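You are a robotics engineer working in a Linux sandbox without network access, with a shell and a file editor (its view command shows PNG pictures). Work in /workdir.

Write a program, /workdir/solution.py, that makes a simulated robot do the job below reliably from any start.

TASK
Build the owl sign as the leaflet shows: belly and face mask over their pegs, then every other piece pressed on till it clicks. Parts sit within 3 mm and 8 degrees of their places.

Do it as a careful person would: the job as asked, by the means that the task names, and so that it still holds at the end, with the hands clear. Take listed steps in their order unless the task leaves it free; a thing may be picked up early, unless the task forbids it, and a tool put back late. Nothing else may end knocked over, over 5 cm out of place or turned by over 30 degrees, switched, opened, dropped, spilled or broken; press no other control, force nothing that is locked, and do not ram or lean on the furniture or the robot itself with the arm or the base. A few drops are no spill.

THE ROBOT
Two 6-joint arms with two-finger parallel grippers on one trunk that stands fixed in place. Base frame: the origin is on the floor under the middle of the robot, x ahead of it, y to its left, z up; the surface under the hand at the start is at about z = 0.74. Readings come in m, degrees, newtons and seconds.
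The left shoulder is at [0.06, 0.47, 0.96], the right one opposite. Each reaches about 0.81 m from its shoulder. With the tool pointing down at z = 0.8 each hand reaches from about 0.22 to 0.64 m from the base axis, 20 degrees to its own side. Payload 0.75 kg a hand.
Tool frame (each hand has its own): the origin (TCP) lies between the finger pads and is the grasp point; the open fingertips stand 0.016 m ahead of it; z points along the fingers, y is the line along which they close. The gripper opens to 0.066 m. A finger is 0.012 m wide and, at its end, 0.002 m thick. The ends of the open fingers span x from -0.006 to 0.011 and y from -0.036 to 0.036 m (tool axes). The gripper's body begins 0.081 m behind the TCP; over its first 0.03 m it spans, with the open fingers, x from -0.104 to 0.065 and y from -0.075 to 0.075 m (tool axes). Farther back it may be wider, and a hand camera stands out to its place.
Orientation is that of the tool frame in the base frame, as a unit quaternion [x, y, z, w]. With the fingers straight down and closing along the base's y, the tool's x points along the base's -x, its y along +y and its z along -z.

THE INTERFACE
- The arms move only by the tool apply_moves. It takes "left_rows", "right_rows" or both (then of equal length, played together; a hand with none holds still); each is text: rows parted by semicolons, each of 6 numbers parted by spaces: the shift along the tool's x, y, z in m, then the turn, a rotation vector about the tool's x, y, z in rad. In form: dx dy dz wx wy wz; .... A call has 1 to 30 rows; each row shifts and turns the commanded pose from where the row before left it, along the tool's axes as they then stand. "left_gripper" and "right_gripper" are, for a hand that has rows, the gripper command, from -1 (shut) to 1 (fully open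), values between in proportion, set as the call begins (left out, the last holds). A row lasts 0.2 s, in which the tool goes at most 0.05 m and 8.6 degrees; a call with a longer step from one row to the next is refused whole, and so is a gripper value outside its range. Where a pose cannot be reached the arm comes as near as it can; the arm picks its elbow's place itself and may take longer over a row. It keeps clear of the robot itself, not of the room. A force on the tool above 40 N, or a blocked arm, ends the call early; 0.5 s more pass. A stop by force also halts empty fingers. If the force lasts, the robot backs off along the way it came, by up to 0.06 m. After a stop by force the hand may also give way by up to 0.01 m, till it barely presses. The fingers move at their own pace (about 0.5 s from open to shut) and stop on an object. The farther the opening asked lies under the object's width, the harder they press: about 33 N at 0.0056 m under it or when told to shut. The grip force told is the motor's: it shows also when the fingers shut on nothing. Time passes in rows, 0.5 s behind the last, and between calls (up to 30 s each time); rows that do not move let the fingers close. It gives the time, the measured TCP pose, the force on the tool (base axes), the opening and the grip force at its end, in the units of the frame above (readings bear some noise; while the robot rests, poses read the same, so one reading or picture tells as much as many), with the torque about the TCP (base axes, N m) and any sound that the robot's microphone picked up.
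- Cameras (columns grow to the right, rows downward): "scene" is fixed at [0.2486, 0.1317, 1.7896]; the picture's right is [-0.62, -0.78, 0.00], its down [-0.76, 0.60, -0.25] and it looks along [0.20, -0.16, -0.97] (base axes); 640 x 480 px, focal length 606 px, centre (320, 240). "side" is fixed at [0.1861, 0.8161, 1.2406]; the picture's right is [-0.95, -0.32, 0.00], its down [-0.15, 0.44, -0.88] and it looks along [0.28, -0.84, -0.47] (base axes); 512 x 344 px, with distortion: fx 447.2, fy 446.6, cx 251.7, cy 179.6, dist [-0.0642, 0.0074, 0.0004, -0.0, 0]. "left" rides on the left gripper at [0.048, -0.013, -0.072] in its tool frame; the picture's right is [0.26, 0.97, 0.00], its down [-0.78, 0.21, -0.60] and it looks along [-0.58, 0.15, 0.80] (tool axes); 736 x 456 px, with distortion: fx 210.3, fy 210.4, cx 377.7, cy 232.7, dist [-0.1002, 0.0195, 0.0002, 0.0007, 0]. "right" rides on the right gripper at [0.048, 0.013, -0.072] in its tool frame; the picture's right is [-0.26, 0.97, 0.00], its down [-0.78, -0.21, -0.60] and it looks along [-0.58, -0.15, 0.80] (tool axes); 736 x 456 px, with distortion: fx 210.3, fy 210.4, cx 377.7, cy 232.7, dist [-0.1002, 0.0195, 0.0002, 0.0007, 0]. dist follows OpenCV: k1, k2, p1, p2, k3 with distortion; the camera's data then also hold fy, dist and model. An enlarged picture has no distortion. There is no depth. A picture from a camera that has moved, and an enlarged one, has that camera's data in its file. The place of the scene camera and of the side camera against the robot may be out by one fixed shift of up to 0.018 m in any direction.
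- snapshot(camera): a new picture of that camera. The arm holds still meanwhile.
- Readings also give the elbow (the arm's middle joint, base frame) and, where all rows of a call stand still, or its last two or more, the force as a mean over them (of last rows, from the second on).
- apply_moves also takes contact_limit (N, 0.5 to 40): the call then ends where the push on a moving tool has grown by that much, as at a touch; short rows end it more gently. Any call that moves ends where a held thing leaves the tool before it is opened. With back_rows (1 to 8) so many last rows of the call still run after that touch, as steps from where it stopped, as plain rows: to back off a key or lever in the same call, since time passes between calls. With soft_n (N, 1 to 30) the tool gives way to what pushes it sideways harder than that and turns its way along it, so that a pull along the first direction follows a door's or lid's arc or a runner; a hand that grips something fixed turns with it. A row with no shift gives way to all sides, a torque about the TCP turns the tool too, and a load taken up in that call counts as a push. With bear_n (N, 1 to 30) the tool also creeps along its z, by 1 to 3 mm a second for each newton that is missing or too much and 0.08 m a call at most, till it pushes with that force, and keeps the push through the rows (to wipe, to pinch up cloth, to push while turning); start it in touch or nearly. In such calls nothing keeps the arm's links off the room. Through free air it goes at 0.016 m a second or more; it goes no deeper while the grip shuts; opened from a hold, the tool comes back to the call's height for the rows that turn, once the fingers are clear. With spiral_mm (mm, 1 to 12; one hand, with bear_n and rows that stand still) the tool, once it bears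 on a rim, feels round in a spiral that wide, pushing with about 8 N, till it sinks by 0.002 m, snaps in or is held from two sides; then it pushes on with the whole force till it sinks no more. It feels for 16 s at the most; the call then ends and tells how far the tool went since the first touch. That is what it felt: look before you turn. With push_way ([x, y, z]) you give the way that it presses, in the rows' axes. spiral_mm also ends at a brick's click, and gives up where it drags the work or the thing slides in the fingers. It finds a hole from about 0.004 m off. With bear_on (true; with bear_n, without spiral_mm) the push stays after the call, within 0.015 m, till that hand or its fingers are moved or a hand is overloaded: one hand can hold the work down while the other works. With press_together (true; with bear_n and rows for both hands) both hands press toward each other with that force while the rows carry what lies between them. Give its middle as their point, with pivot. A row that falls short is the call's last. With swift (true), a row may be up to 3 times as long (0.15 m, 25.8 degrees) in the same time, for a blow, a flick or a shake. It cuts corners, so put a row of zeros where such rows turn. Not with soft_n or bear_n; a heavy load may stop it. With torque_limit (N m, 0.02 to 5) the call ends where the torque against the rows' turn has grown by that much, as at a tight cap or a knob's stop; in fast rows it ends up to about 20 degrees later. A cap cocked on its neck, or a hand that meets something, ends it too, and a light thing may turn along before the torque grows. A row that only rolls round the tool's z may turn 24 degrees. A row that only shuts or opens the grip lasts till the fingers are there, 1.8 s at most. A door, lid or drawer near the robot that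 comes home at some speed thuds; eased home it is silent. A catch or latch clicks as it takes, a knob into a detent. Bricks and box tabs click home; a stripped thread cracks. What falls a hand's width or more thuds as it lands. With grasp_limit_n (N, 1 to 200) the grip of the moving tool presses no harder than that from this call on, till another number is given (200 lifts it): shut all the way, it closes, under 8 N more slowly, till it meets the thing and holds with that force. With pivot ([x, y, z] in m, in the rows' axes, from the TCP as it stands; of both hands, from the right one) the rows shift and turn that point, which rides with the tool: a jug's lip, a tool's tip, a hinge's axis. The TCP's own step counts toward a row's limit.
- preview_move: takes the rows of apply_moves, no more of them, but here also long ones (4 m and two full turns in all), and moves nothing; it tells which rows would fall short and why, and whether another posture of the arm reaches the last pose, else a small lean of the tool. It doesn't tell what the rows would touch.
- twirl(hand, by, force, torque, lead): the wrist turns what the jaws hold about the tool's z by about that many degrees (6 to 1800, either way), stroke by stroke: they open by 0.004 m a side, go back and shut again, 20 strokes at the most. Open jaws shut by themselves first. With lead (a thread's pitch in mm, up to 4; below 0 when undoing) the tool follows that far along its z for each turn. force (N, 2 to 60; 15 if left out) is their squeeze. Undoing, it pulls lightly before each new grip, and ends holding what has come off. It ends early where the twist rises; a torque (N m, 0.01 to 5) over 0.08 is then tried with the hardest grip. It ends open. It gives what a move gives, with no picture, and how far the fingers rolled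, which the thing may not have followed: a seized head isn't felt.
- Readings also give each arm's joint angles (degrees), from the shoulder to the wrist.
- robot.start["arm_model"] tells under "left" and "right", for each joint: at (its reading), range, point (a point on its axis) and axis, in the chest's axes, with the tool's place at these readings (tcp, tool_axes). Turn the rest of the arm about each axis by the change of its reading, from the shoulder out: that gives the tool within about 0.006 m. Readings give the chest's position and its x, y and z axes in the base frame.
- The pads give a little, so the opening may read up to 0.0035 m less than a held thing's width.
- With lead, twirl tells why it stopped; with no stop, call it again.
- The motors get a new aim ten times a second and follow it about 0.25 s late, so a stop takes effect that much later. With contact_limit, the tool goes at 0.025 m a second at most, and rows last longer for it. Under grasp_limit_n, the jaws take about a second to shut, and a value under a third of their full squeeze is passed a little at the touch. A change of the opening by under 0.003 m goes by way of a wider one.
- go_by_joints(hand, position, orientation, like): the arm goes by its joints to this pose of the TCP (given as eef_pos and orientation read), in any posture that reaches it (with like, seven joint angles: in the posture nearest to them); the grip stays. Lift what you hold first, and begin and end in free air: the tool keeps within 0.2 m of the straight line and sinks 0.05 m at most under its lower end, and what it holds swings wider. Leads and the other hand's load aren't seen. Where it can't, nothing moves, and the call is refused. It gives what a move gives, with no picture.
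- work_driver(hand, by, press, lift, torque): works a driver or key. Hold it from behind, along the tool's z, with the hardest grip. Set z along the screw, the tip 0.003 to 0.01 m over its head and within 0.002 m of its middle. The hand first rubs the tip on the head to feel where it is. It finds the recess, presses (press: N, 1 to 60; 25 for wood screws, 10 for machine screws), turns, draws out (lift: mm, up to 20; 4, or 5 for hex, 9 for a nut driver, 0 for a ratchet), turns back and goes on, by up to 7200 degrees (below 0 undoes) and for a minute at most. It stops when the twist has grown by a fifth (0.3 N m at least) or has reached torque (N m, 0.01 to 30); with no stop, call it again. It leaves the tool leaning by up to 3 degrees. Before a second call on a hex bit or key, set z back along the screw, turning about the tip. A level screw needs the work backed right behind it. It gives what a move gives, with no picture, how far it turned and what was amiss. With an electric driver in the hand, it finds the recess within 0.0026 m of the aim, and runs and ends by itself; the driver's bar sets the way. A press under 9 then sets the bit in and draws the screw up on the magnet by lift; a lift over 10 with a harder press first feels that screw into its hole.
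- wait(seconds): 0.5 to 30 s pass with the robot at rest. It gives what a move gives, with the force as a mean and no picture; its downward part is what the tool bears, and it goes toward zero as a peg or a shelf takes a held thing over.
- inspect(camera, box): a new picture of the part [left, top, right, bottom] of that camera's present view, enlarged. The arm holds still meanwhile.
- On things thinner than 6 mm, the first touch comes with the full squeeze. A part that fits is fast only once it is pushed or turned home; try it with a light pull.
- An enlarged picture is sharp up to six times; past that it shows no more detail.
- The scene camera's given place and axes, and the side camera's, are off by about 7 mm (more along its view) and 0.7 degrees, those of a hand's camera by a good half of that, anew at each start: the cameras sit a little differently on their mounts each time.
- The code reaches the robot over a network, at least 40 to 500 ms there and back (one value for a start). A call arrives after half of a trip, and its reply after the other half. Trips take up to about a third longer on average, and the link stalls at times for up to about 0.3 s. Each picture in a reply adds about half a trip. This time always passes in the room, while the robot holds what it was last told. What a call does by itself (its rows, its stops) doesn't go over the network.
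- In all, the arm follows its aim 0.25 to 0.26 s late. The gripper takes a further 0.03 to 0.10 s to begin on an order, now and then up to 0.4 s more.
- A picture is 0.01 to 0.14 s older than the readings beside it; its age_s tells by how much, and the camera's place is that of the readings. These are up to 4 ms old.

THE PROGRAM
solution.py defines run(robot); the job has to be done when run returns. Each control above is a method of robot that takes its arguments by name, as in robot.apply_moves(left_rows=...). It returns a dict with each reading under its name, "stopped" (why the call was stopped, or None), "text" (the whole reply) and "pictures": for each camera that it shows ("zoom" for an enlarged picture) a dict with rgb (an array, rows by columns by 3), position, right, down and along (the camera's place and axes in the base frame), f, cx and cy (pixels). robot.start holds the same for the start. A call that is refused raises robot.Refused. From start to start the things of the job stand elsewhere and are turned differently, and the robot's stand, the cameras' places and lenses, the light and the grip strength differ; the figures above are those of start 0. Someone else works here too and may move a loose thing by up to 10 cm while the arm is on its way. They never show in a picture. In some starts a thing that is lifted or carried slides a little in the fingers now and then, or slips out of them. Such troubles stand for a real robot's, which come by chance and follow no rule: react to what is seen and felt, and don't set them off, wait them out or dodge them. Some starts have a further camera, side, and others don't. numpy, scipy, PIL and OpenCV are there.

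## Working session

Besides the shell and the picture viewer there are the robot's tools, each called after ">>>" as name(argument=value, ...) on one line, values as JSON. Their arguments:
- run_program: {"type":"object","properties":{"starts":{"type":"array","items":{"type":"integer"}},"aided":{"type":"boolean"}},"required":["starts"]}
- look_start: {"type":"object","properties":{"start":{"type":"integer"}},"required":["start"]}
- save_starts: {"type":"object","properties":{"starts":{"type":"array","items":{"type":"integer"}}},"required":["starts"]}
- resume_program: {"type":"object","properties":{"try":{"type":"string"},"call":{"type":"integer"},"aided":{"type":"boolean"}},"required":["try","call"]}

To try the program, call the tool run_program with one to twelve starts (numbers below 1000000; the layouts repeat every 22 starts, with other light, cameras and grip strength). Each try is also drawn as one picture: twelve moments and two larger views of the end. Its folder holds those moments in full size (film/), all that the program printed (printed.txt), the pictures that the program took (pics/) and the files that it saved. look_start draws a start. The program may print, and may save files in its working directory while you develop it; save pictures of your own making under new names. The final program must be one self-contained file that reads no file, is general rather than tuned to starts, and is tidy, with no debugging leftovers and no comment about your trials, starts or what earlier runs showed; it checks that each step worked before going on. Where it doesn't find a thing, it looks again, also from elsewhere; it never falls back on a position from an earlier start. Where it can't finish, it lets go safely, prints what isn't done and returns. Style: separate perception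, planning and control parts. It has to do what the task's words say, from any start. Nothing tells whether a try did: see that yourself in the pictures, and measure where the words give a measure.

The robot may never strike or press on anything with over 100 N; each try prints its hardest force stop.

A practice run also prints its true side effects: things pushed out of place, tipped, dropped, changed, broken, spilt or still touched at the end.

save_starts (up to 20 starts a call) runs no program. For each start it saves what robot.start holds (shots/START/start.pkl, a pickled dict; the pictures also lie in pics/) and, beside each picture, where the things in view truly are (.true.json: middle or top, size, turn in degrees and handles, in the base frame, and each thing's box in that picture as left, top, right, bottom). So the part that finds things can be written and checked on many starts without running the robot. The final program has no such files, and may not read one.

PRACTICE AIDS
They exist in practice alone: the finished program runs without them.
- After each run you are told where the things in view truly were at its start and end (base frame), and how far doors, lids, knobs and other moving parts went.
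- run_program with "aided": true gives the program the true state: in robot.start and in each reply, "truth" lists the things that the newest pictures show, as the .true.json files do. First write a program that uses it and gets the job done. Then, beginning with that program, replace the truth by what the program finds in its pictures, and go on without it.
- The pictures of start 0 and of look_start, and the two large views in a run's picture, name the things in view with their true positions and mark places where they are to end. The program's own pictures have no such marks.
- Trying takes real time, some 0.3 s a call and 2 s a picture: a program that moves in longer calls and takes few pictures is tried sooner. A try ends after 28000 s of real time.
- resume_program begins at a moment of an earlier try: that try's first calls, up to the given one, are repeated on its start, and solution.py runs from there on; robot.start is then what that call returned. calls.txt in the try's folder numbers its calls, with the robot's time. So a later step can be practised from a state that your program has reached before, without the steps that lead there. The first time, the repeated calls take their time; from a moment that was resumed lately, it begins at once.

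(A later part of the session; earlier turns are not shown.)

```bash
cd /workdir && cat src/i_task.py
```

```text
# ----------------------------------------------------------------------------
# Control: going places and looking at things
# ----------------------------------------------------------------------------

PLAQUE_TOP = 0.759
COMPASS = np.array([(1, 0, 0), (0, 1, 0), (-1, 0, 0), (0, -1, 0)], float)
SEARCH_SPOTS = np.array([(0.3, 0.12), (0.55, 0.3), (0.32, 0.4), (0.3, -0.12), (0.55, -0.3), (0.32, -0.4)])


class Scout:
    """Takes the arms and their cameras about, and keeps what is known of the table up to date."""

    def __init__(self, robot):
        self.link = Link(robot)
        self.arms = [Arm(self.link, side) for side in ("left", "right")]
        self.scene = Camera(self.link, "scene")
        self.scene_pose, self.world = None, None
        self.last_seen_in = {}

    def park(self, arm):
        if not arm.is_parked:
            goal = make_pose((0.25, np.copysign(0.53, arm.chain.shoulder[1]), 1.02), tool_axes(0.0, 0.0))
            arm.follow(travel_path(self.world, arm, goal) if self.world else [goal], 0.04, FULL_OPENING)
            arm.is_parked = True

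    def travel(self, arm, goal, opening=None):
        for other in self.arms:
            if other is not arm:
                self.park(other)
        arm.follow(travel_path(self.world, arm, goal), 0.02 if arm.load else 0.03, opening)

    def overview(self):
        """The scene camera's view of the table with the arms out of the way; the plaque is found in it."""
        for arm in self.arms:
            self.park(arm)
        corners = np.array([(x, y, PLAQUE_TOP) for x in (0.2, 0.8) for y in (-0.52, 0.52)])
        view = self.scene.mosaic(apply(inverse(self.scene.lens.given_pose), corners), 2.2)
        if self.world:
            view.pose = self.scene_pose
            fit = refine_plaque(view, self.world.plaque, self.world.done, 2 * MM)
            if fit.support < 0.6:
                fit = find_plaque(view, PLAQUE_TOP, self.world.done)
        else:
            fit = find_plaque(view, PLAQUE_TOP, [])
        if fit.support < 0.4:
            raise Setback("the plaque is not to be seen")
        level = flat_pose(*view.on_level(view.project(fit.pose[:3, 3]), PLAQUE_TOP), yaw_of(fit.pose))
        if self.world:
            self.world.plaque = level if tilt_of(fit.pose) < 0.03 else fit.pose
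        else:
            self.scene_pose = view.pose = level @ inverse(fit.pose) @ view.pose
            board = find_board(view, PLAQUE_TOP - THICKNESS)
            self.world = World(level, board, find_leaflet(view, board[2, 3] - BOARD_THICKNESS))
        return view

    def survey(self):
        """Find the plaque and the pieces that are not on it yet. Returns the view."""
        view, world = self.overview(), self.world
        world.loose = []
        for z, on_plaque in ((PLAQUE_TOP - 3 * MM, False), (PLAQUE_TOP + THICKNESS, True)):
            allowed = functools.partial(world.may_hold_piece, view, on_plaque=on_plaque)
            for _, kind, pose in find_pieces(world.missing(), view, z, allowed):
                world.loose.append(world.sighted(kind, pose, view.eye))
        world.loose = [piece for piece in world.loose if not (piece.stands or world.is_false_lead(piece))]
        self.last_seen_in.update({kind: view for kind in KINDS if kind not in world.missing()})
        return view

    def likely_spots(self, kind, overview):
        """Where the table has changed since a piece was last seen, where it seemed to be, and patches of its colour."""
        allowed, spots = functools.partial(self.world.may_hold_piece, overview), []
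        if kind in self.last_seen_in:
            spots += find_changes(self.last_seen_in[kind], overview, PLAQUE_TOP, allowed)
        spots += [lead.middle for lead in self.world.false_leads if lead.kind.front is kind][-1:]
        spots += find_patches(kind, overview, PLAQUE_TOP, functools.partial(allowed, on_plaque=False))
        return [spot[:2] for rank, spot in enumerate(spots) if all(norm(spot - other) > 0.02 for other in spots[:rank])]

    def looks(self, kind, overview):
        """Views by the hand cameras: of the likely spots from all sides, and then of the whole table."""
        world = self.world
        looks = [(spot, (0.09 * side + 0.05 * UP) * max(1, kind.radius / 0.035), side, kind.radius + 0.03)
                 for spot in self.likely_spots(kind, overview) for side in COMPASS]
        looks += [(spot, 0.13 * UP, None, 0.2) for spot in (world.plaque[:2, 3], *SEARCH_SPOTS)]
        for spot, offset, side, radius in looks:
            with contextlib.suppress(Setback):
                point = with_z(spot, world.relief().at(spot) + THICKNESS)
                arm, pose = upright_pose(world, self.arms, point + offset, side)
                self.travel(arm, pose, FULL_OPENING)
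                yield arm.look(point + radius * COMPASS)

    def search(self, kind, overview):
        """Look for a piece that may be on its side or upside down, and take note of the surest sighting."""
        world, best, sighted = self.world, 0.0, []
        for view in self.looks(kind, overview):
            allowed = functools.partial(world.may_hold_piece, view)
            for z in (world.table + THICKNESS, PLAQUE_TOP + 2 * MM, PLAQUE_TOP + 17 * MM):
                for score, face, pose in find_pieces(kind.faces, view, z, allowed, True):
                    piece = world.sighted(face, pose, view.eye)
                    score -= 0.2 * world.is_false_lead(piece)
                    if score > best:
                        best, sighted = score, [piece]
            if best > 0.75:
                break
        world.loose += sighted

    def locate(self, kind, place):
        """The loose piece of this kind that is nearest to the place."""
        view = self.survey()
        if kind in self.world.missing():
            self.search(kind, view)
        if not self.world.of_kind(kind):
            raise Setback(f"the {kind.name} is nowhere to be seen")
        return min(self.world.of_kind(kind), key=lambda piece: norm(piece.middle - (self.world.plaque @ place)[:3, 3]))

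    def see_plaque(self, arm, doubt):
        """The plaque's pose by the hand's camera, which looks farther afield if the plaque has been moved."""
        world = self.world
        for is_lost in (False, True):
            view = arm.look(apply(world.plaque, PLAQUE_LAYERS[0][1] * (2.2 if is_lost else 1.1)))
            view.foreground += [piece.solid() for piece in world.loose + ([arm.held()] if arm.load else [])]
            guess = find_plaque(view, PLAQUE_TOP, world.done).pose if is_lost else world.plaque
            fit = refine_plaque(view, guess, world.done, doubt)
            if fit.support > 0.6 and fit.count > 80:
                return fit.pose
        raise Setback("the plaque is not where it was")

    def calibrate(self, arm):
        """Learn the arm's errors from views of the plaque, which has to lie still meanwhile."""
        arm.calibration.forget()
        plaque, misfit = self.world.plaque, 0.0
        for rank, pose in enumerate(calibration_poses(self.world, arm, 5)):
            self.travel(arm, pose)
            seen = self.see_plaque(arm, (12 if rank == 0 else 7) * MM)
            misfit = arm.calibration.learn(arm.joints, inverse(arm.pose @ arm.mount) @ seen, plaque)
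        self.overview()
        if misfit > 6 or norm(difference(self.world.plaque, plaque)[:2]) > 2 * MM:
            arm.calibration.forget()
            raise Setback("the views of the plaque disagree")

    def see_piece(self, arm, piece):
        """Correct the piece's pose by the hand's camera, which looks farther afield if the piece is not there."""
        kind, solids = piece.kind, self.world.solids(piece)
        view = arm.look(piece.middle + (kind.radius + 0.015) * COMPASS)
        score, pose = refine_piece(kind, view, piece.pose, solids, 5 * MM)
        if score < 0.75:
            view = arm.look(piece.middle + (kind.radius + 0.05) * COMPASS)
            allowed = functools.partial(self.world.may_hold_piece, view, other_than=piece)
            for _, _, guess in find_pieces([kind], view, piece.middle[2], allowed):
                score, pose = max((score, pose), refine_piece(kind, view, guess, solids, 3 * MM),
                                  key=lambda option: option[0])
        if score < 0.55:
            self.world.false_leads.append(piece)
            raise Setback(f"the {kind.name} is not where it was")
        piece.pose = pose

    def see_load(self, arm):
        """Correct the pose of the piece in the hand."""
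        kind = arm.load.kind
        if arm.opening < 6 * MM:
            raise Setback(f"the {kind.name} is not in the hand")
        around = kind.middle + (kind.ring - kind.middle) * (1 + 0.008 / kind.radius)
        view = arm.look(apply(arm.held().pose, around))
        fit = refine_load(kind, view, arm.held().pose, arm.pose)
        if fit.support < 0.45:
            raise Setback(f"the {kind.name} sits oddly in the hand")
        arm.load.pose = inverse(arm.pose) @ fit.pose


# ----------------------------------------------------------------------------
# The job
# ----------------------------------------------------------------------------

ATTEMPTS = 8
GRIPPED_FORCE, PRESS_FORCE = 16.0, 22.0
AIMING_BIASES = np.array([(0, 0, 0), (0, 0, 0), (1, 1, 0), (-1, -1, 0)]) * MM


class Builder(Scout):
    """Works through the leaflet's steps."""

    def __init__(self, robot):
        super().__init__(robot)
        self.way_back, self.failed_placings = None, 0

    def clicks_due(self, *kinds):
        """How many pieces are snapped on once these have joined those that are done."""
        return sum(kind.clicks for kind in (*kinds, *(kind for kind, _ in self.world.done)))

    @contextlib.contextmanager
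    def trying(self, kind, grasp):
        """Note the grasp as one to avoid, should a setback come of it."""
        try:
            yield
        except Setback:
            self.world.failed_grasps[kind].append(grasp)
            raise

    def shove(self, push):
        """Set the shut fingertips down at the push's first pose, and take them through the others."""
        arm, poses = push.arm, push.poses
        self.world.pushes.append(poses[0])
        self.travel(arm, shifted(poses[0], 0.03 * UP), 0.0)
        arm.approach(shifted(poses[0], 0.012 * UP), 1.5 * MM)
        if arm.lower(poses[0], 5 * MM) > 3.5 * MM:
            raise Setback("the fingers do not get down for a push")
        arm.follow(poses[1:], 2.5 * MM)
        arm.relax()
        arm.rise(0.03)

    def size_up(self, piece, place):
        """Plan a grasp from a close look at the piece, taken from over that grasp if there is one."""
        pick, picks = Planner(self.world, self.arms, piece, place).pick(), []
        for _ in range(3):
            arm, pose = pick.arm, pick.pose
            if arm is None:
                arm, pose = upright_pose(self.world, self.arms, within_reach(self.arms, piece.middle))
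            with self.trying(piece.kind, inverse(piece.pose) @ pose):
                self.travel(arm, shifted(pose, LOOK_HEIGHT * UP), FULL_OPENING)
                self.see_piece(arm, piece)
            pick = Planner(self.world, self.arms, piece, place).pick(Pick(0, arm, pose))
            if pick.arm is None or (pick.arm is arm and arm.miss(pick.pose) < 0.02):
                return pick
            picks.append(pick)
        return min(picks, key=lambda option: option.cost)

    def prepare(self, piece, place):
        """Push the piece over or along till it can be grasped. Returns the piece as it then lies, and the grasp."""
        for _ in range(4):
            pick = Pick() if piece.stands else self.size_up(piece, place)
            planner = Planner(self.world, self.arms, piece, place)
            push = planner.topple() if piece.stands else planner.nudge() if pick.cost > NUDGE_COST else Push()
            if pick.cost < push.cost + NUDGE_COST:
                return piece, pick
            if push.arm is None:
                break
            self.shove(push)
            piece = self.locate(piece.kind.front, place)
        raise Setback(f"no grasp of the {piece.kind.name} is within reach")

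    def take(self, piece, pick):
        """Grasp and lift the piece. Fingers that lean steeply get little hold, so they go as deep as they can."""
        arm, back = pick.arm, way_out(pick.pose)
        deeper = np.clip(angle_between(pick.pose[:3, 2], -piece.pose[:3, 2]) - 0.66, 0, 0.25) * 12 * MM
        with self.trying(piece.kind, inverse(piece.pose) @ pick.pose):
            if arm.miss(pick.pose) > 0.02:
                self.travel(arm, shifted(pick.pose, LOOK_HEIGHT * UP), FULL_OPENING)
            arm.approach(shifted(pick.pose, 10 * MM * back), 1.5 * MM, opening_for(pick.width))
            for height, step, slack in ((5 * MM, 7 * MM, 3 * MM), (-deeper, 4 * MM, 3.5 * MM + deeper)):
                if arm.lower(shifted(pick.pose, height * back), step) > slack:
                    raise Setback(f"the fingers do not get down beside the {piece.kind.name}")
            arm.close()
            self.world.loose.remove(piece)
            arm.load, self.way_back = Piece(piece.kind, inverse(arm.pose) @ piece.pose), arm.pose
            arm.rise(30 * MM)
            self.see_load(arm)

    def lay_down(self, arm, pose):
        """Bring the tool to this pose, where the load lies on something, and let go."""
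        self.travel(arm, shifted(pose, 0.02 * UP))
        arm.follow([shifted(pose, 7 * MM * UP)], 5 * MM)
        arm.lower(pose, 4 * MM)
        return self.let_go(arm, 2 * FINGER_ROOM)

    def let_go(self, arm, room):
        """Open before easing off, so that the hand cannot lift the piece again."""
        piece = arm.held()
        self.world.loose.append(piece)
        arm.load = None
        arm.open(arm.opening + room)
        arm.relax()
        arm.rise(LOOK_HEIGHT)
        return piece

    def placing(self, arm, place):
        """The planner for the held piece, and what each of its equal places costs with the grip as it is."""
        planner = Planner(self.world, self.arms, arm.held(), place)
        return planner, planner.placing_cost(arm, inverse(arm.load.pose)[None], arm.opening)[:, 0]

    def fetch(self, piece, place):
        """Get the piece into a hand in such a way that it can be put in its place. Returns that arm."""
        for rounds in range(1, 6):
            piece, pick = self.prepare(piece, place)
            self.take(piece, pick)
            arm, grasp = pick.arm, inverse(pick.arm.load.pose)
            planner, costs = self.placing(arm, place)
            if costs.min() < (1 + rounds) * REGRASP_COST:
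                return arm
            onward, rest = planner.best_rest(arm, grasp)
            if costs.min() < onward + rounds * REGRASP_COST:
                return arm
            if rounds > 1:
                self.world.failed_grasps[piece.kind].append(inverse(piece.pose) @ pick.pose)
            piece = self.lay_down(arm, rest if np.isfinite(onward) else self.way_back)
            if piece.kind.is_back:
                piece = self.locate(piece.kind.front, place)
        raise Setback(f"no way of holding the {piece.kind.name} reaches its place")

    def hover(self, arm, place):
        """Hold the load just over its pegs. Returns the tool's pose at which it would be seated."""
        pegs = PEG_LENGTH + THICKNESS * (arm.load.kind is MASK)
        for _ in range(4):
            planner, costs = self.placing(arm, place)
            if not np.isfinite(costs.min()):
                raise Setback(f"the {arm.load.kind.name} cannot be put on as it is held")
            seat = lambda: self.world.plaque @ planner.places[np.argmin(costs)] @ inverse(arm.load.pose)
            self.travel(arm, shifted(seat(), (pegs + 0.025) * UP))
            self.see_load(arm)
            self.world.plaque = self.see_plaque(arm, 4 * MM)
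            if arm.miss(seat()) < 0.015:
                arm.approach(shifted(seat(), (pegs + MM) * UP), MM)
                return seat()
        raise Setback("the hand does not get over the pegs")

    def put_on(self, arm, place):
        """Lower the load over its pegs, press it if it is to click, and let go. Returns the piece.

        A piece with one socket may have tipped past its peg, so it is kept in the hand till it clicks or is seen to
        be down, unless the fingers keep it from going down or all else has failed.
        """
        kind, due = arm.load.kind, self.clicks_due(arm.load.kind)
        has_clicked = lambda: kind.clicks and self.link.clicks >= due
        for bias in AIMING_BIASES:
            seat = shifted(self.hover(arm, place), bias)
            if arm.lower(shifted(seat, release_height(kind) * UP), 2.5 * MM) < 2.5 * MM:
                fingers_land = self.world.relief().clearance(apply(seat, finger_points(arm.opening))) < 0
                if kind.clicks:
                    arm.press(GRIPPED_FORCE, due, arm.height_over(seat) + 4 * MM)
                if has_clicked() or len(kind.sockets) > 1 or fingers_land or self.failed_placings > 1:
                    return self.let_go(arm, 5 * MM)
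                self.see_load(arm)
                aside, height = self.world.offset(arm.held(), place)
                if aside < 5 * MM and abs(height) < 2.5 * MM:
                    return self.let_go(arm, 5 * MM)
            arm.relax()
            arm.rise(0.02)
            if has_clicked():
                arm.lower(seat, 4 * MM)
                return self.let_go(arm, 5 * MM)
        self.failed_placings += 1
        self.world.failed_grasps[kind].append(inverse(arm.load.pose))
        raise Setback(f"the {kind.name} does not go over its pegs")

    def offset(self, arm, piece, place):
        self.world.plaque = self.see_plaque(arm, 4 * MM)
        self.see_piece(arm, piece)
        return self.world.offset(piece, place)

    def press_on(self, piece, socket, force, due):
        """Press on a piece near one of its sockets with the shut fingertips. Returns the arm."""
        point = apply(piece.pose, (0.6 * socket + 0.4 * piece.kind.middle) * (1, 1, 0))
        arm, pose = upright_pose(self.world, self.arms, point)
        self.travel(arm, shifted(pose, 0.025 * UP), 0.0)
        arm.approach(shifted(pose, 5 * MM * UP), 1.5 * MM)
        arm.press(force, due, 0.025)
        arm.relax()
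        arm.rise(LOOK_HEIGHT)
        arm.open(FULL_OPENING)
        return arm

    def seat(self, piece, place, arm=None):
        """Whether the piece is all the way on. If it is only partly down its pegs, the fingertips press on it."""
        kind, due = piece.kind, self.clicks_due(piece.kind)
        has_clicked = lambda: kind.clicks and self.link.clicks >= due
        if arm is None:
            arm, pose = upright_pose(self.world, self.arms, piece.middle)
            self.travel(arm, shifted(pose, LOOK_HEIGHT * UP), FULL_OPENING)
        for socket in kind.sockets:
            if has_clicked():
                return True
            aside, height = self.offset(arm, piece, place)
            if aside > 4 * MM or (height < 2 * MM and not kind.clicks):
                return aside <= 4 * MM
            arm = self.press_on(piece, socket, *((PRESS_FORCE, due) if kind.clicks else (8.0, np.inf)))
        if has_clicked():
            return True
        aside, height = self.offset(arm, piece, place)
        return aside < 2.5 * MM and height < (1.5 if kind.clicks else 2) * MM

    def mount(self, kind, place):
        """One attempt at one of the leaflet's steps."""
        piece = self.locate(kind, place)
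        if piece.kind.is_back or self.world.offset(piece, place)[0] > 8 * MM or not self.seat(piece, place):
            arm = self.fetch(piece, place)
            piece = self.put_on(arm, place)
            if not self.seat(piece, place, arm):
                raise Setback(f"the {kind.name} is not seated")
        self.world.loose.remove(piece)

    def secure(self):
        """If fewer pieces are snapped on than should be, press on them again, the latest first."""
        due = self.clicks_due()
        if self.link.clicks < due:
            self.overview()
        for kind, place in reversed(self.world.done):
            for socket in kind.sockets:
                if kind.clicks and self.link.clicks < due:
                    arm = self.press_on(Piece(kind, self.world.plaque @ place), socket, PRESS_FORCE, due)
                    self.world.plaque = self.see_plaque(arm, 4 * MM)
        if self.link.clicks < due:
            print(f"Not sure: the {self.world.done[-1][0].name} is down, but a click is missing.")
        self.link.clicks = due

    def recover(self):
        """Put back what a hand still holds, and get the hands off the table."""
        for arm in self.arms:
            if arm.is_parked:
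                continue
            with contextlib.suppress(Setback):
                arm.relax()
                if arm.load and arm.opening > 6 * MM:
                    arm.rise(0.02)
                    self.lay_down(arm, self.way_back)
            with contextlib.suppress(Setback):
                if arm.load and arm.opening > 6 * MM:
                    arm.lower(shifted(arm.pose, -0.08 * UP), 4 * MM)
                    self.let_go(arm, 2 * FINGER_ROOM)
                arm.load = None
                arm.open(arm.opening + 5 * MM)
                arm.rise(0.03)

    def persist(self, action, *arguments):
        """Try something till it works. Returns whether it did."""
        for _ in range(ATTEMPTS):
            try:
                action(*arguments)
                return True
            except Setback as setback:
                print(f"Setback: {setback}.")
                self.recover()
        return False

    def build(self):
        """Returns the steps that are not done."""
        if not (self.persist(self.overview) and all(self.persist(self.calibrate, arm) for arm in self.arms)):
            return STEPS
        for number, step in enumerate(STEPS):
            self.failed_placings = 0
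            if not self.persist(self.mount, *step):
                return STEPS[number:]
            self.world.done.append(step)
            if not self.persist(self.secure):
                return STEPS[number:]
        return []


def run(robot):
    builder = Builder(robot)
    left_over = builder.build()
    for arm in builder.arms:
        builder.persist(builder.park, arm)
    print("Not done: " + ", ".join(kind.name for kind, _ in left_over) + "." if left_over else "The owl sign is built.")
```

>>> run_program(starts=[1108,1116,1120,1117], aided=true)

```text
start 1108: the program ran to its end; ended at 2076 s after 654 calls; force stops 0; side effects: none; picture: runs/044_start1108/film.png
truly, at the start (base frame, m): owl plaque middle [0.488, 0.025, 0.764], turned -90.0 degrees; owl belly middle [0.352, 0.198, 0.752], turned 4.0 degrees; owl face mask middle [0.633, 0.368, 0.753], turned 80.0 degrees; owl branch middle [0.566, -0.264, 0.754], turned 81.0 degrees; owl right wing middle [0.312, -0.162, 0.745], turned -16.0 degrees; owl left wing middle [0.435, 0.192, 0.754], turned -4.0 degrees; owl beak middle [0.667, 0.118, 0.745], turned 55.0 degrees; owl eye middle [0.382, -0.371, 0.745], turned -88.0 degrees; owl eye middle [0.496, -0.255, 0.754], turned -175.0 degrees; owl moon middle [0.545, 0.402, 0.745], turned 126.0 degrees; beige work board middle [0.493, 0.025, 0.744], turned -90.0 degrees
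truly, at the end (base frame, m): owl plaque middle [0.488, 0.025, 0.764], turned -90.0 degrees; owl belly middle [0.452, 0.025, 0.767], turned -90.0 degrees; owl face mask middle [0.528, 0.026, 0.767], turned -90.0 degrees; owl branch middle [0.566, -0.264, 0.754], turned 81.0 degrees; owl right wing middle [0.461, -0.011, 0.777], turned -89.0 degrees; owl left wing middle [0.461, 0.061, 0.777], turned -90.0 degrees; owl beak middle [0.509, 0.025, 0.777], turned -90.0 degrees; owl eye middle [0.534, -0.003, 0.777], turned 131.0 degrees; owl eye middle [0.534, 0.055, 0.777], turned 162.0 degrees; owl moon middle [0.454, 0.302, 0.767], turned 153.0 degrees
Setback: the right wing is not where it was.
Setback: the beak is not where it was.
Setback: the moon is not where it was.
Setback: the moon is not where it was.
Setback: the moon is not where it was.
Not done: moon, branch.

start 1116: the program ran to its end; ended at 2711 s after 765 calls; force stops 0; side effects: none; picture: runs/044_start1116/film.png
truly, at the start (base frame, m): owl plaque middle [0.488, 0.025, 0.764], turned -90.0 degrees; owl belly middle [0.456, 0.19, 0.754], turned -157.0 degrees; owl face mask middle [0.341, 0.182, 0.752], turned -179.0 degrees; owl branch middle [0.565, -0.269, 0.754], turned 153.0 degrees; owl right wing middle [0.291, 0.032, 0.745], turned -132.0 degrees; owl left wing middle [0.439, 0.36, 0.754], turned -27.0 degrees; owl beak middle [0.563, -0.153, 0.754], turned 149.0 degrees; owl eye middle [0.272, -0.093, 0.745], turned 34.0 degrees; owl eye middle [0.364, -0.271, 0.754], turned -3.0 degrees; owl moon middle [0.665, 0.148, 0.745], turned 10.0 degrees; beige work board middle [0.493, 0.025, 0.744], turned -90.0 degrees
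truly, at the end (base frame, m): owl plaque middle [0.484, 0.028, 0.764], turned -90.0 degrees; owl belly middle [0.448, 0.028, 0.767], turned -90.0 degrees; owl face mask middle [0.523, 0.028, 0.767], turned -90.0 degrees; owl branch middle [0.565, -0.269, 0.754], turned 153.0 degrees; owl right wing middle [0.457, -0.008, 0.777], turned -89.0 degrees; owl left wing middle [0.457, 0.064, 0.777], turned -90.0 degrees; owl beak middle [0.505, 0.028, 0.777], turned -90.0 degrees; owl eye middle [0.53, 0.057, 0.777], turned 123.0 degrees; owl eye middle [0.53, -0.001, 0.777], turned -131.0 degrees; owl moon middle [0.458, 0.334, 0.767], turned 152.0 degrees
Setback: the moon is not where it was.
Setback: the moon is not where it was.
Setback: the moon is not where it was.
Not done: moon, branch.

start 1120: the program ran to its end; ended at 2220 s after 756 calls; force stops 0; side effects: none; picture: runs/044_start1120/film.png
truly, at the start (base frame, m): owl plaque middle [0.409, 0.039, 0.764], turned -2.0 degrees; owl belly middle [0.31, 0.255, 0.745], turned 43.0 degrees; owl face mask middle [0.642, 0.269, 0.751], turned 60.0 degrees; owl branch middle [0.407, -0.367, 0.745], turned 21.0 degrees; owl right wing middle [0.424, -0.218, 0.754], turned 178.0 degrees; owl left wing middle [0.514, 0.382, 0.751], turned -178.0 degrees; owl beak middle [0.515, -0.302, 0.754], turned -48.0 degrees; owl eye middle [0.592, -0.058, 0.754], turned 129.0 degrees; owl eye middle [0.348, -0.154, 0.751], turned -163.0 degrees; owl moon middle [0.523, 0.269, 0.754], turned -87.0 degrees; beige work board middle [0.493, 0.025, 0.744], turned -90.0 degrees
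truly, at the end (base frame, m): owl plaque middle [0.41, 0.043, 0.764], turned -2.0 degrees; owl belly middle [0.409, 0.007, 0.767], turned -2.0 degrees; owl face mask middle [0.411, 0.083, 0.767], turned -1.0 degrees; owl branch middle [0.407, -0.367, 0.745], turned 21.0 degrees; owl right wing middle [0.445, 0.015, 0.777], turned -2.0 degrees; owl left wing middle [0.373, 0.018, 0.777], turned -2.0 degrees; owl beak middle [0.411, 0.065, 0.777], turned 1.0 degrees; owl eye middle [0.382, 0.09, 0.777], turned 173.0 degrees; owl eye middle [0.44, 0.088, 0.777], turned -137.0 degrees; owl moon middle [0.495, 0.297, 0.767], turned 160.0 degrees
Setback: the right wing is not where it was.
Setback: the beak is not where it was.
Setback: the moon is not where it was.
Setback: the moon is not where it was.
Setback: the moon is not where it was.
Not done: moon, branch.

start 1117: the program ran to its end; ended at 1893 s after 630 calls; force stops 0; side effects: none; picture: runs/044_start1117/film.png
truly, at the start (base frame, m): owl plaque middle [0.416, -0.009, 0.764], turned 170.0 degrees; owl belly middle [0.61, 0.002, 0.754], turned 32.0 degrees; owl face mask middle [0.609, 0.139, 0.754], turned 77.0 degrees; owl branch middle [0.539, -0.313, 0.754], turned 83.0 degrees; owl right wing middle [0.287, -0.295, 0.745], turned 10.0 degrees; owl left wing middle [0.393, 0.239, 0.754], turned 109.0 degrees; owl beak middle [0.343, -0.317, 0.752], turned 169.0 degrees; owl eye middle [0.443, -0.169, 0.754], turned -83.0 degrees; owl eye middle [0.586, -0.164, 0.754], turned -31.0 degrees; owl moon middle [0.481, 0.319, 0.754], turned -70.0 degrees; beige work board middle [0.494, 0.002, 0.744], turned -92.0 degrees
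truly, at the end (base frame, m): owl plaque middle [0.418, -0.004, 0.764], turned 169.0 degrees; owl belly middle [0.424, 0.032, 0.767], turned 168.0 degrees; owl face mask middle [0.41, -0.043, 0.767], turned 169.0 degrees; owl branch middle [0.539, -0.313, 0.754], turned 83.0 degrees; owl right wing middle [0.388, 0.03, 0.777], turned 169.0 degrees; owl left wing middle [0.458, 0.016, 0.777], turned 168.0 degrees; owl beak middle [0.413, -0.025, 0.777], turned 169.0 degrees; owl eye middle [0.38, -0.043, 0.777], turned 66.0 degrees; owl eye middle [0.437, -0.054, 0.777], turned -13.0 degrees; owl moon middle [0.484, 0.282, 0.767], turned 162.0 degrees
Setback: the right wing is not where it was.
Setback: the moon is not where it was.
Setback: the moon is not where it was.
Setback: the moon is not where it was.
Not done: moon, branch.
```

```bash
cd /workdir; grep -n "FLIP moon" runs/044_start1108/out.txt; awk '/FLIP moon/{f=1} f' runs/044_start1108/out.txt | cut -c1-190 | grep -v "approach\|creep\|follow" | head -120
```

```text
513: 468  947.9 === FLIP moon
 468  947.9 === FLIP moon
 470  957.0  mv r park<overview<survey p [ 250.7 -529.8 1019.5] err [ 0.7  0.2 -0.5  0.9 -2.  -0.1] F [ 2.5 -0.4  0.9] w 65.7
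 474  957.0 plaque overview<survey<locate sup 0.97 n 1070 e 0.26 moved [0.2 0.1 0.  0.1 0.2 0. ] 0.3s
 474  957.0 odd
 474  957.0 survey plaque [480.5  18.3 759. ] -89.5 moon [536.7 398.5 750.4] t2; branch [ 563.  -267.6  761.3] t7;
 474  957.0 pick moon cost 10.0 left q [-20.  59.  58.  29.  86.  49.] tip [ 2.2 -1.1 -5.1] lean -34 w 40.0 1.1s
 475  965.8  mv l travel<size_up<prepare p [535.1 386.9 797.7] err [-5.5  2.3 -4.1 -0.2  1.7 -0.2] F [-3.5  0.9  1.2] w 66.3
 476  965.8 piece moon see_piece<size_up<prepare merit 0.90 moved [ 0.  -0.3 -1.5 -0.3 -2.4 -0.1] at [538.6 393.1 749. ] tilt 1.6 0.1s
 476  965.8 pick moon cost 9.7 left q [-21.  58.  62.  30.  82.  47.] tip [ 2.2 -1.1 -5.1] lean -34 w 40.0 1.2s
 481  973.0  cr l lower<take err [-0.4 -0.5  1.   0.1  0.2 -0.1] F [ 1.4 -0.8  2. ] w 50.0
 481  973.0 lower take left 1.0
 482  974.2  cr l lower<take err [-0.9  0.8  2.   0.2  0.3 -0. ] F [-3.6  1.5  0.8] w 50.0
 483  975.2  cr l lower<take err [-0.7  0.5  0.   0.3  0.2  0.4] F [-3.4  1.3  1.3] w 50.0
 483  975.2 lower take left 0.0
 485  978.9  close l moved [ 0.7  0.2 -0.3 -0.2 -0.2 -0.1] F [-0.8 -0.1  2.3] w 38.4
 486  981.1  mv l rise<take<flip p [539.1 386.6 784. ] err [-1.4  1.7 -1.3  0.5  0.6  0. ] F [ 0.  -0.1 -2.1] w 38.4
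 487  981.1 load moon sup 1.00 n 95 e 0.14 moved [ 0.3  0.   0.1  0.9  0.4 -0.5] tilt 0.3 tip [ 2.9 -1.2 -5.4] 0.0s
 487  981.1 rest 5.190319940911346
 488  987.6  mv l travel<lay_down<flip p [454.  305.1 800.5] err [ 0.4 -1.3  3.7 -0.2 -0.5  0.2] F [0.  0.4 1.1] w 38.4
 489  989.4  mv l lay_down<flip<run p [456.3 305.5 784. ] err [ 2.7 -0.8  0.2 -0.1 -0.6  0.1] F [-3.5 -0.1  1.2] w 38.4
 490  990.8  cr l lower<lay_down err [ 0.7 -0.1  2.9  0.1 -0.2 -0.2] F [0.7 0.2 1.1] w 38.4
 491  991.7  cr l lower<lay_down err [ 0.5 -0.1  0.8  0.1 -0.2  0. ] F [-1.2 -0.5  1.3] w 38.4
 491  991.7 lower lay_down left 0.8
 492  993.1  open l moved [-0.5  0.  -1.9  0.1  0.3  0.2] F [-1.9  0.3  1.6] w 48.7
 493  994.1  relax l moved [0.4 0.1 0.3 0.1 0.2 0. ] F [ 1.7  0.2 -1. ]
 494  996.6  mv l rise<let_go<lay_down p [451.7 305.9 818.7] err [-2.3 -0.5 -2.3 -0.   0.3  0.2] F [ 1.4 -0.4 -1.4] w 48.7
 494  996.6 === STEP moon
 495 1003.4  mv l park<overview<survey p [ 250.5  530.7 1021.8] err [ 0.5  0.7  1.8 -0.2 -1.4 -0.4] F [0.4 0.  1.4] w 65.3
 499 1003.4 plaque overview<survey<locate sup 0.98 n 1072 e 0.26 moved [-0.  -0.   0.1 -0.1  0.2 -0. ] 0.3s
 499 1003.4 odd moon [454. 302. 767.] t90;
 499 1003.4 survey plaque [480.5  18.3 759. ] -89.5 branch [ 563.  -267.6  761.4] t7; moon [ 555.4 -292.9  778.6] t39;
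 499 1003.4 pick moon cost 1.2 right q [  15.   50.   66.   15.   67. -156.] tip [-2.   1.  -5.5] lean 7 w 40.0 0.1s
 501 1017.9  mv r travel<size_up<prepare p [ 551.  -295.2  821. ] err [-6.  -1.1 -9.8 -0.2  1.6  0.2] F [-3.  -1.2  0.5] w 65.7
 502 1017.9 piece moon see_piece<size_up<prepare merit 0.03 moved [  3.8  -2.5  10.7 -24.9 -38.3  -0.3] at [ 563.7 -295.3  786.2] tilt 7.1 0.3s
 503 1017.9 find see_piece<size_up<prepare
 503 1017.9 === SETBACK moon the moon is not where it was
 504 1021.2  relax r moved [ 1.2  0.9  0.1  0.1 -0.1 -0. ] F [ 1.   0.2 -1.1]
 505 1022.4  open r moved [-0.1 -0.   0.1  0.  -0.   0. ] F [ 0.7 -0.1 -0.3] w 65.7
 506 1024.6  mv r rise<recover<persist p [ 548.8 -294.1  846.8] err [-2.3 -0.2 -4.5  0.1  0.4 -0.3] F [ 1.4  1.2 -2. ] w 65.7
 506 1024.6 === STEP moon
 508 1032.4  mv r park<overview<survey p [ 250.2 -529.6 1025.6] err [ 0.2  0.4  5.6  0.5 -1.9  0.3] F [ 1.4 -0.3 -0.7] w 65.7
 512 1032.4 plaque overview<survey<locate sup 0.98 n 1071 e 0.26 moved [-0.  -0.   0.1 -0.1  0.2  0. ] 0.3s
 512 1032.4 odd moon [454. 302. 767.] t90;
 512 1032.4 survey plaque [480.5  18.3 759. ] -89.5 branch [ 563.1 -267.6  761.2] t7;
 512 1032.4 patches [ 555.4 -292.9] [ 567.4 -248. ] [ 559.9 -293.9] [ 592.8 -364.6]
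 514 1048.7  mv r travel<looks<search p [ 629.3 -293.7  818.7] err [ -9.1  -0.8 -17.   -0.6   1.9  -0.1] F [-5.2 -1.3  2.2] w 65.7
 515 1048.7 find search<locate<mount
 517 1069.2  mv r travel<looks<search p [ 559.9 -210.6  837.1] err [ 4.5 -3.3  0.4  0.  -0.1  0.3] F [ 0.1 -0.1 -0.9] w 65.7
 518 1069.2 find search<locate<mount
 519 1081.4  mv r travel<looks<search p [ 469.4 -291.6  839.9] err [ 0.9  1.4  2.9  0.4 -0.4 -0.7] F [ 3.8  1.3 -1. ] w 65.7
 520 1081.4 find search<locate<mount
 521 1093.8  mv r travel<looks<search p [ 553.8 -379.7  834.2] err [-1.6  0.3 -2.8 -0.3  0.2  0.4] F [-3.3 -0.9 -0.1] w 65.7
 522 1093.8 find search<locate<mount
 523 1104.9  mv r travel<looks<search p [ 650.4 -246.6  835.9] err [ 1.3  1.4  0.3 -0.2  0.1  0.2] F [-4.5 -1.3  0.6] w 65.7
 524 1104.9 find search<locate<mount
 526 1123.5  mv r travel<looks<search p [ 566.5 -166.7  836. ] err [-0.9 -1.7 -0.3  0.1  0.1 -0.3] F [ 0.7 -0.1  0.6] w 65.7
 527 1123.5 find search<locate<mount
 528 1135.7  mv r travel<looks<search p [ 484.  -246.1  838.9] err [ 3.6  1.8  1.3  0.2 -0.4  0.2] F [ 4.   2.3 -0.7] w 65.7
 529 1135.7 find search<locate<mount
 530 1147.7  mv r travel<looks<search p [ 564.3 -337.7  836.5] err [-3.1 -2.7 -1.1 -0.2  0.5 -0.5] F [-4.5 -1.9 -0.6] w 65.7
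 531 1147.7 find search<locate<mount
 532 1159.7  mv r travel<looks<search p [ 641.6 -293.1  834.5] err [-1.2  0.8 -0.6  0.1  0.   0.2] F [-4.2 -1.  -0.1] w 65.7
 533 1159.7 find search<locate<mount
 536 1179.9  mv r travel<looks<search p [ 561.3 -208.1  835.6] err [ 1.4  0.2 -0.6  0.2  0.   0.3] F [ 5.5  1.4 -0.9] w 65.7
 537 1179.9 find search<locate<mount
 538 1191.5  mv r travel<looks<search p [ 472.6 -294.5  840.1] err [-0.3 -0.6  3.7  0.1 -0.3 -0.2] F [ 3.3  1.3 -0.7] w 65.7
 539 1191.5 find search<locate<mount
 540 1204.0  mv r travel<looks<search p [ 557.4 -380.7  833.3] err [-2.4  0.2 -3.1 -0.1  0.2 -0.1] F [-3.7 -1.6 -0.2] w 65.7
 541 1204.0 find search<locate<mount
 542 1215.2  mv r travel<looks<search p [ 675.8 -360.3  814.1] err [1.  2.1 0.1 0.1 0.1 0.3] F [-3.1 -0.5  0.3] w 65.7
 543 1215.2 find search<locate<mount
 545 1234.0  mv r travel<looks<search p [ 592.8 -278.9  814.9] err [ 0.   0.  -0.8 -0.2 -0.1 -0. ] F [-5.9 -1.2  0.5] w 65.7
 546 1234.0 find search<locate<mount
 547 1244.6  mv r travel<looks<search p [ 506.1 -365.5  817.5] err [ 0.3 -0.9  1.5  0.2 -0.6 -0.3] F [ 2.5  1.  -1.3] w 65.7
 548 1244.6 find search<locate<mount
 549 1256.7  mv r travel<looks<search p [ 591.6 -451.1  813.6] err [-1.2  0.4 -2.4  0.   0.7  0.1] F [-2.9  0.   1. ] w 65.7
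 550 1256.7 find search<locate<mount moon 0.67 [ 593.2 -318.6  750.1] t35 n[0.  0.6 0.8]
 551 1268.8  mv r park<travel<looks p [ 247.3 -529.9 1020.7] err [-2.7  0.1  0.7  0.  -1.4 -0.1] F [1.  0.6 0.6] w 65.7
 554 1283.4  mv l travel<looks<search p [471.   26.7 904.6] err [ -2.3   4.3 -11.4   0.8   1.3   0.4] F [-2.5  3.6 -0.7] w 65.3
 555 1283.4 find search<locate<mount
 557 1317.5  mv l travel<looks<search p [305.  119.2 899.7] err [ 2.  -0.8  3.7 -0.7 -0.6 -0.3] F [ 2.  -3.5 -1.6] w 65.3
 558 1317.5 find search<locate<mount
 560 1358.3  mv l travel<looks<search p [545.7 298.6 900.7] err [-1.3 -1.4 -4.3  0.   0.7  0. ] F [-2.7  1.1  0.1] w 65.3
 561 1358.3 find search<locate<mount
 563 1393.0  mv l travel<looks<search p [323.7 400.9 899. ] err [ 0.7  0.9  3.  -0.2 -1.   0. ] F [ 1.4 -0.3 -0.2] w 65.3
 564 1393.0 find search<locate<mount
 565 1423.9  mv l park<travel<looks p [ 246.6  528.1 1021.1] err [-3.4 -1.9  1.1 -0.  -0.3  0.2] F [ 0.1 -0.7 -0.5] w 65.3
 566 1430.1  mv r travel<looks<search p [ 304.  -122.1  891.5] err [ 1.  -2.1 -4.5 -0.7  1.   0.3] F [-1.  -2.9 -0.1] w 65.7
 567 1430.1 find search<locate<mount moon 0.69 [ 564.7 -297.8  756. ] t22 n[ 0.4 -0.   0.9]
 567 1430.1 find search<locate<mount moon 0.62 [ 542.4 -280.2  772.1] t20 n[ 0.3 -0.1  0.9]
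 567 1430.1 find search<locate<mount moon 0.60 [ 528.8 -278.6  780.2] t13 n[ 0.2 -0.   1. ]
 569 1470.9  mv r travel<looks<search p [ 543.3 -300.   916. ] err [-2.3  0.  -0.9  0.3  0.4 -0.4] F [-3.9 -1.9 -0.6] w 65.7
 570 1470.9 find search<locate<mount
 572 1510.1  mv r travel<looks<search p [ 324.  -398.3  898.1] err [ 1.   1.7  2.1  0.6 -1.1  0.1] F [3.4 1.  0.5] w 65.7
 573 1510.1 find search<locate<mount
 573 1510.1 pick moon cost 2.4 right q [  27.   43.   80.  -17.   52. -128.] tip [-2.4  0.5 -5.1] lean -14 w 40.0 0.1s
 575 1548.1  mv r travel<size_up<prepare p [ 535.8 -284.6  817.1] err [-3.2 -1.9 -7.7 -0.4  1.2  0. ] F [-3.8 -1.4  1.1] w 65.7
 576 1548.1 piece moon see_piece<size_up<prepare merit 0.00 moved [  4.2  -3.    2.1  -5.  -42.3  13.5] at [ 549.1 -288.3  772.8] tilt 21.6 0.4s
 577 1548.1 find see_piece<size_up<prepare
 577 1548.1 === SETBACK moon the moon is not where it was
 578 1551.5  relax r moved [ 1.3  0.8 -0.   0.1 -0.2 -0.1] F [ 0.6  0.3 -0.6]
 579 1552.6  open r moved [ 0.2  0.2 -0.   0.1 -0.   0. ] F [ 2.   0.1 -0.4] w 65.7
 580 1554.8  mv r rise<recover<persist p [ 535.7 -283.4  843.7] err [-0.8 -0.5 -3.3 -0.1  0.2 -0.2] F [-0.5  0.1 -1.3] w 65.7
 580 1554.8 === STEP moon
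 582 1566.8  mv r park<overview<survey p [ 249.7 -530.2 1024.7] err [-0.3 -0.2  4.7  0.3 -1.9  0.4] F [ 1.5 -0.6  1. ] w 65.7
 586 1566.8 plaque overview<survey<locate sup 0.97 n 1071 e 0.26 moved [-0.  -0.   0.1 -0.1  0.2 -0. ] 0.2s
 586 1566.8 odd moon [454. 302. 767.] t90;
 586 1566.8 survey plaque [480.5  18.3 759. ] -89.5 branch [ 563.  -267.6  761.4] t7;
 586 1566.8 patches [ 540.3 -283. ] [ 567.4 -247.9] [ 560.  -293.2] [510.8 403.6]
 588 1582.8  mv r travel<looks<search p [ 618.6 -282.9  806.8] err [ -6.    0.2 -17.4  -0.3   1.7   0. ] F [-4.4 -1.   0.2] w 65.7
 589 1582.8 find search<locate<mount
 592 1603.3  mv r travel<looks<search p [ 541.7 -200.1  825.2] err [ 1.4 -2.7  0.5 -0.2  0.1  0.3] F [ 4.9  2.4 -2. ] w 65.7
 593 1603.3 find search<locate<mount
 594 1616.3  mv r travel<looks<search p [ 454.  -281.5  828.1] err [ 0.7  1.5  3.1  0.2 -0.4 -0.6] F [ 3.8  1.4 -1.3] w 65.7
 595 1616.3 find search<locate<mount
 596 1628.3  mv r travel<looks<search p [ 538.4 -370.9  822.4] err [-1.9 -0.9 -2.6  0.1  0.3 -0.1] F [-4.  -0.6  1.7] w 65.7
 597 1628.3 find search<locate<mount
 598 1637.8  mv r travel<looks<search p [ 650.6 -245.5  834.9] err [ 1.5  2.4 -1.   0.1 -0.   0.1] F [-6.  -1.9  0.6] w 65.7
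 599 1637.8 find search<locate<mount
 601 1656.3  mv r travel<looks<search p [ 566.1 -166.2  836.4] err [-1.3 -1.4 -0.1 -0.4  0.   0. ] F [-5.2 -3.  -0.5] w 65.7
```

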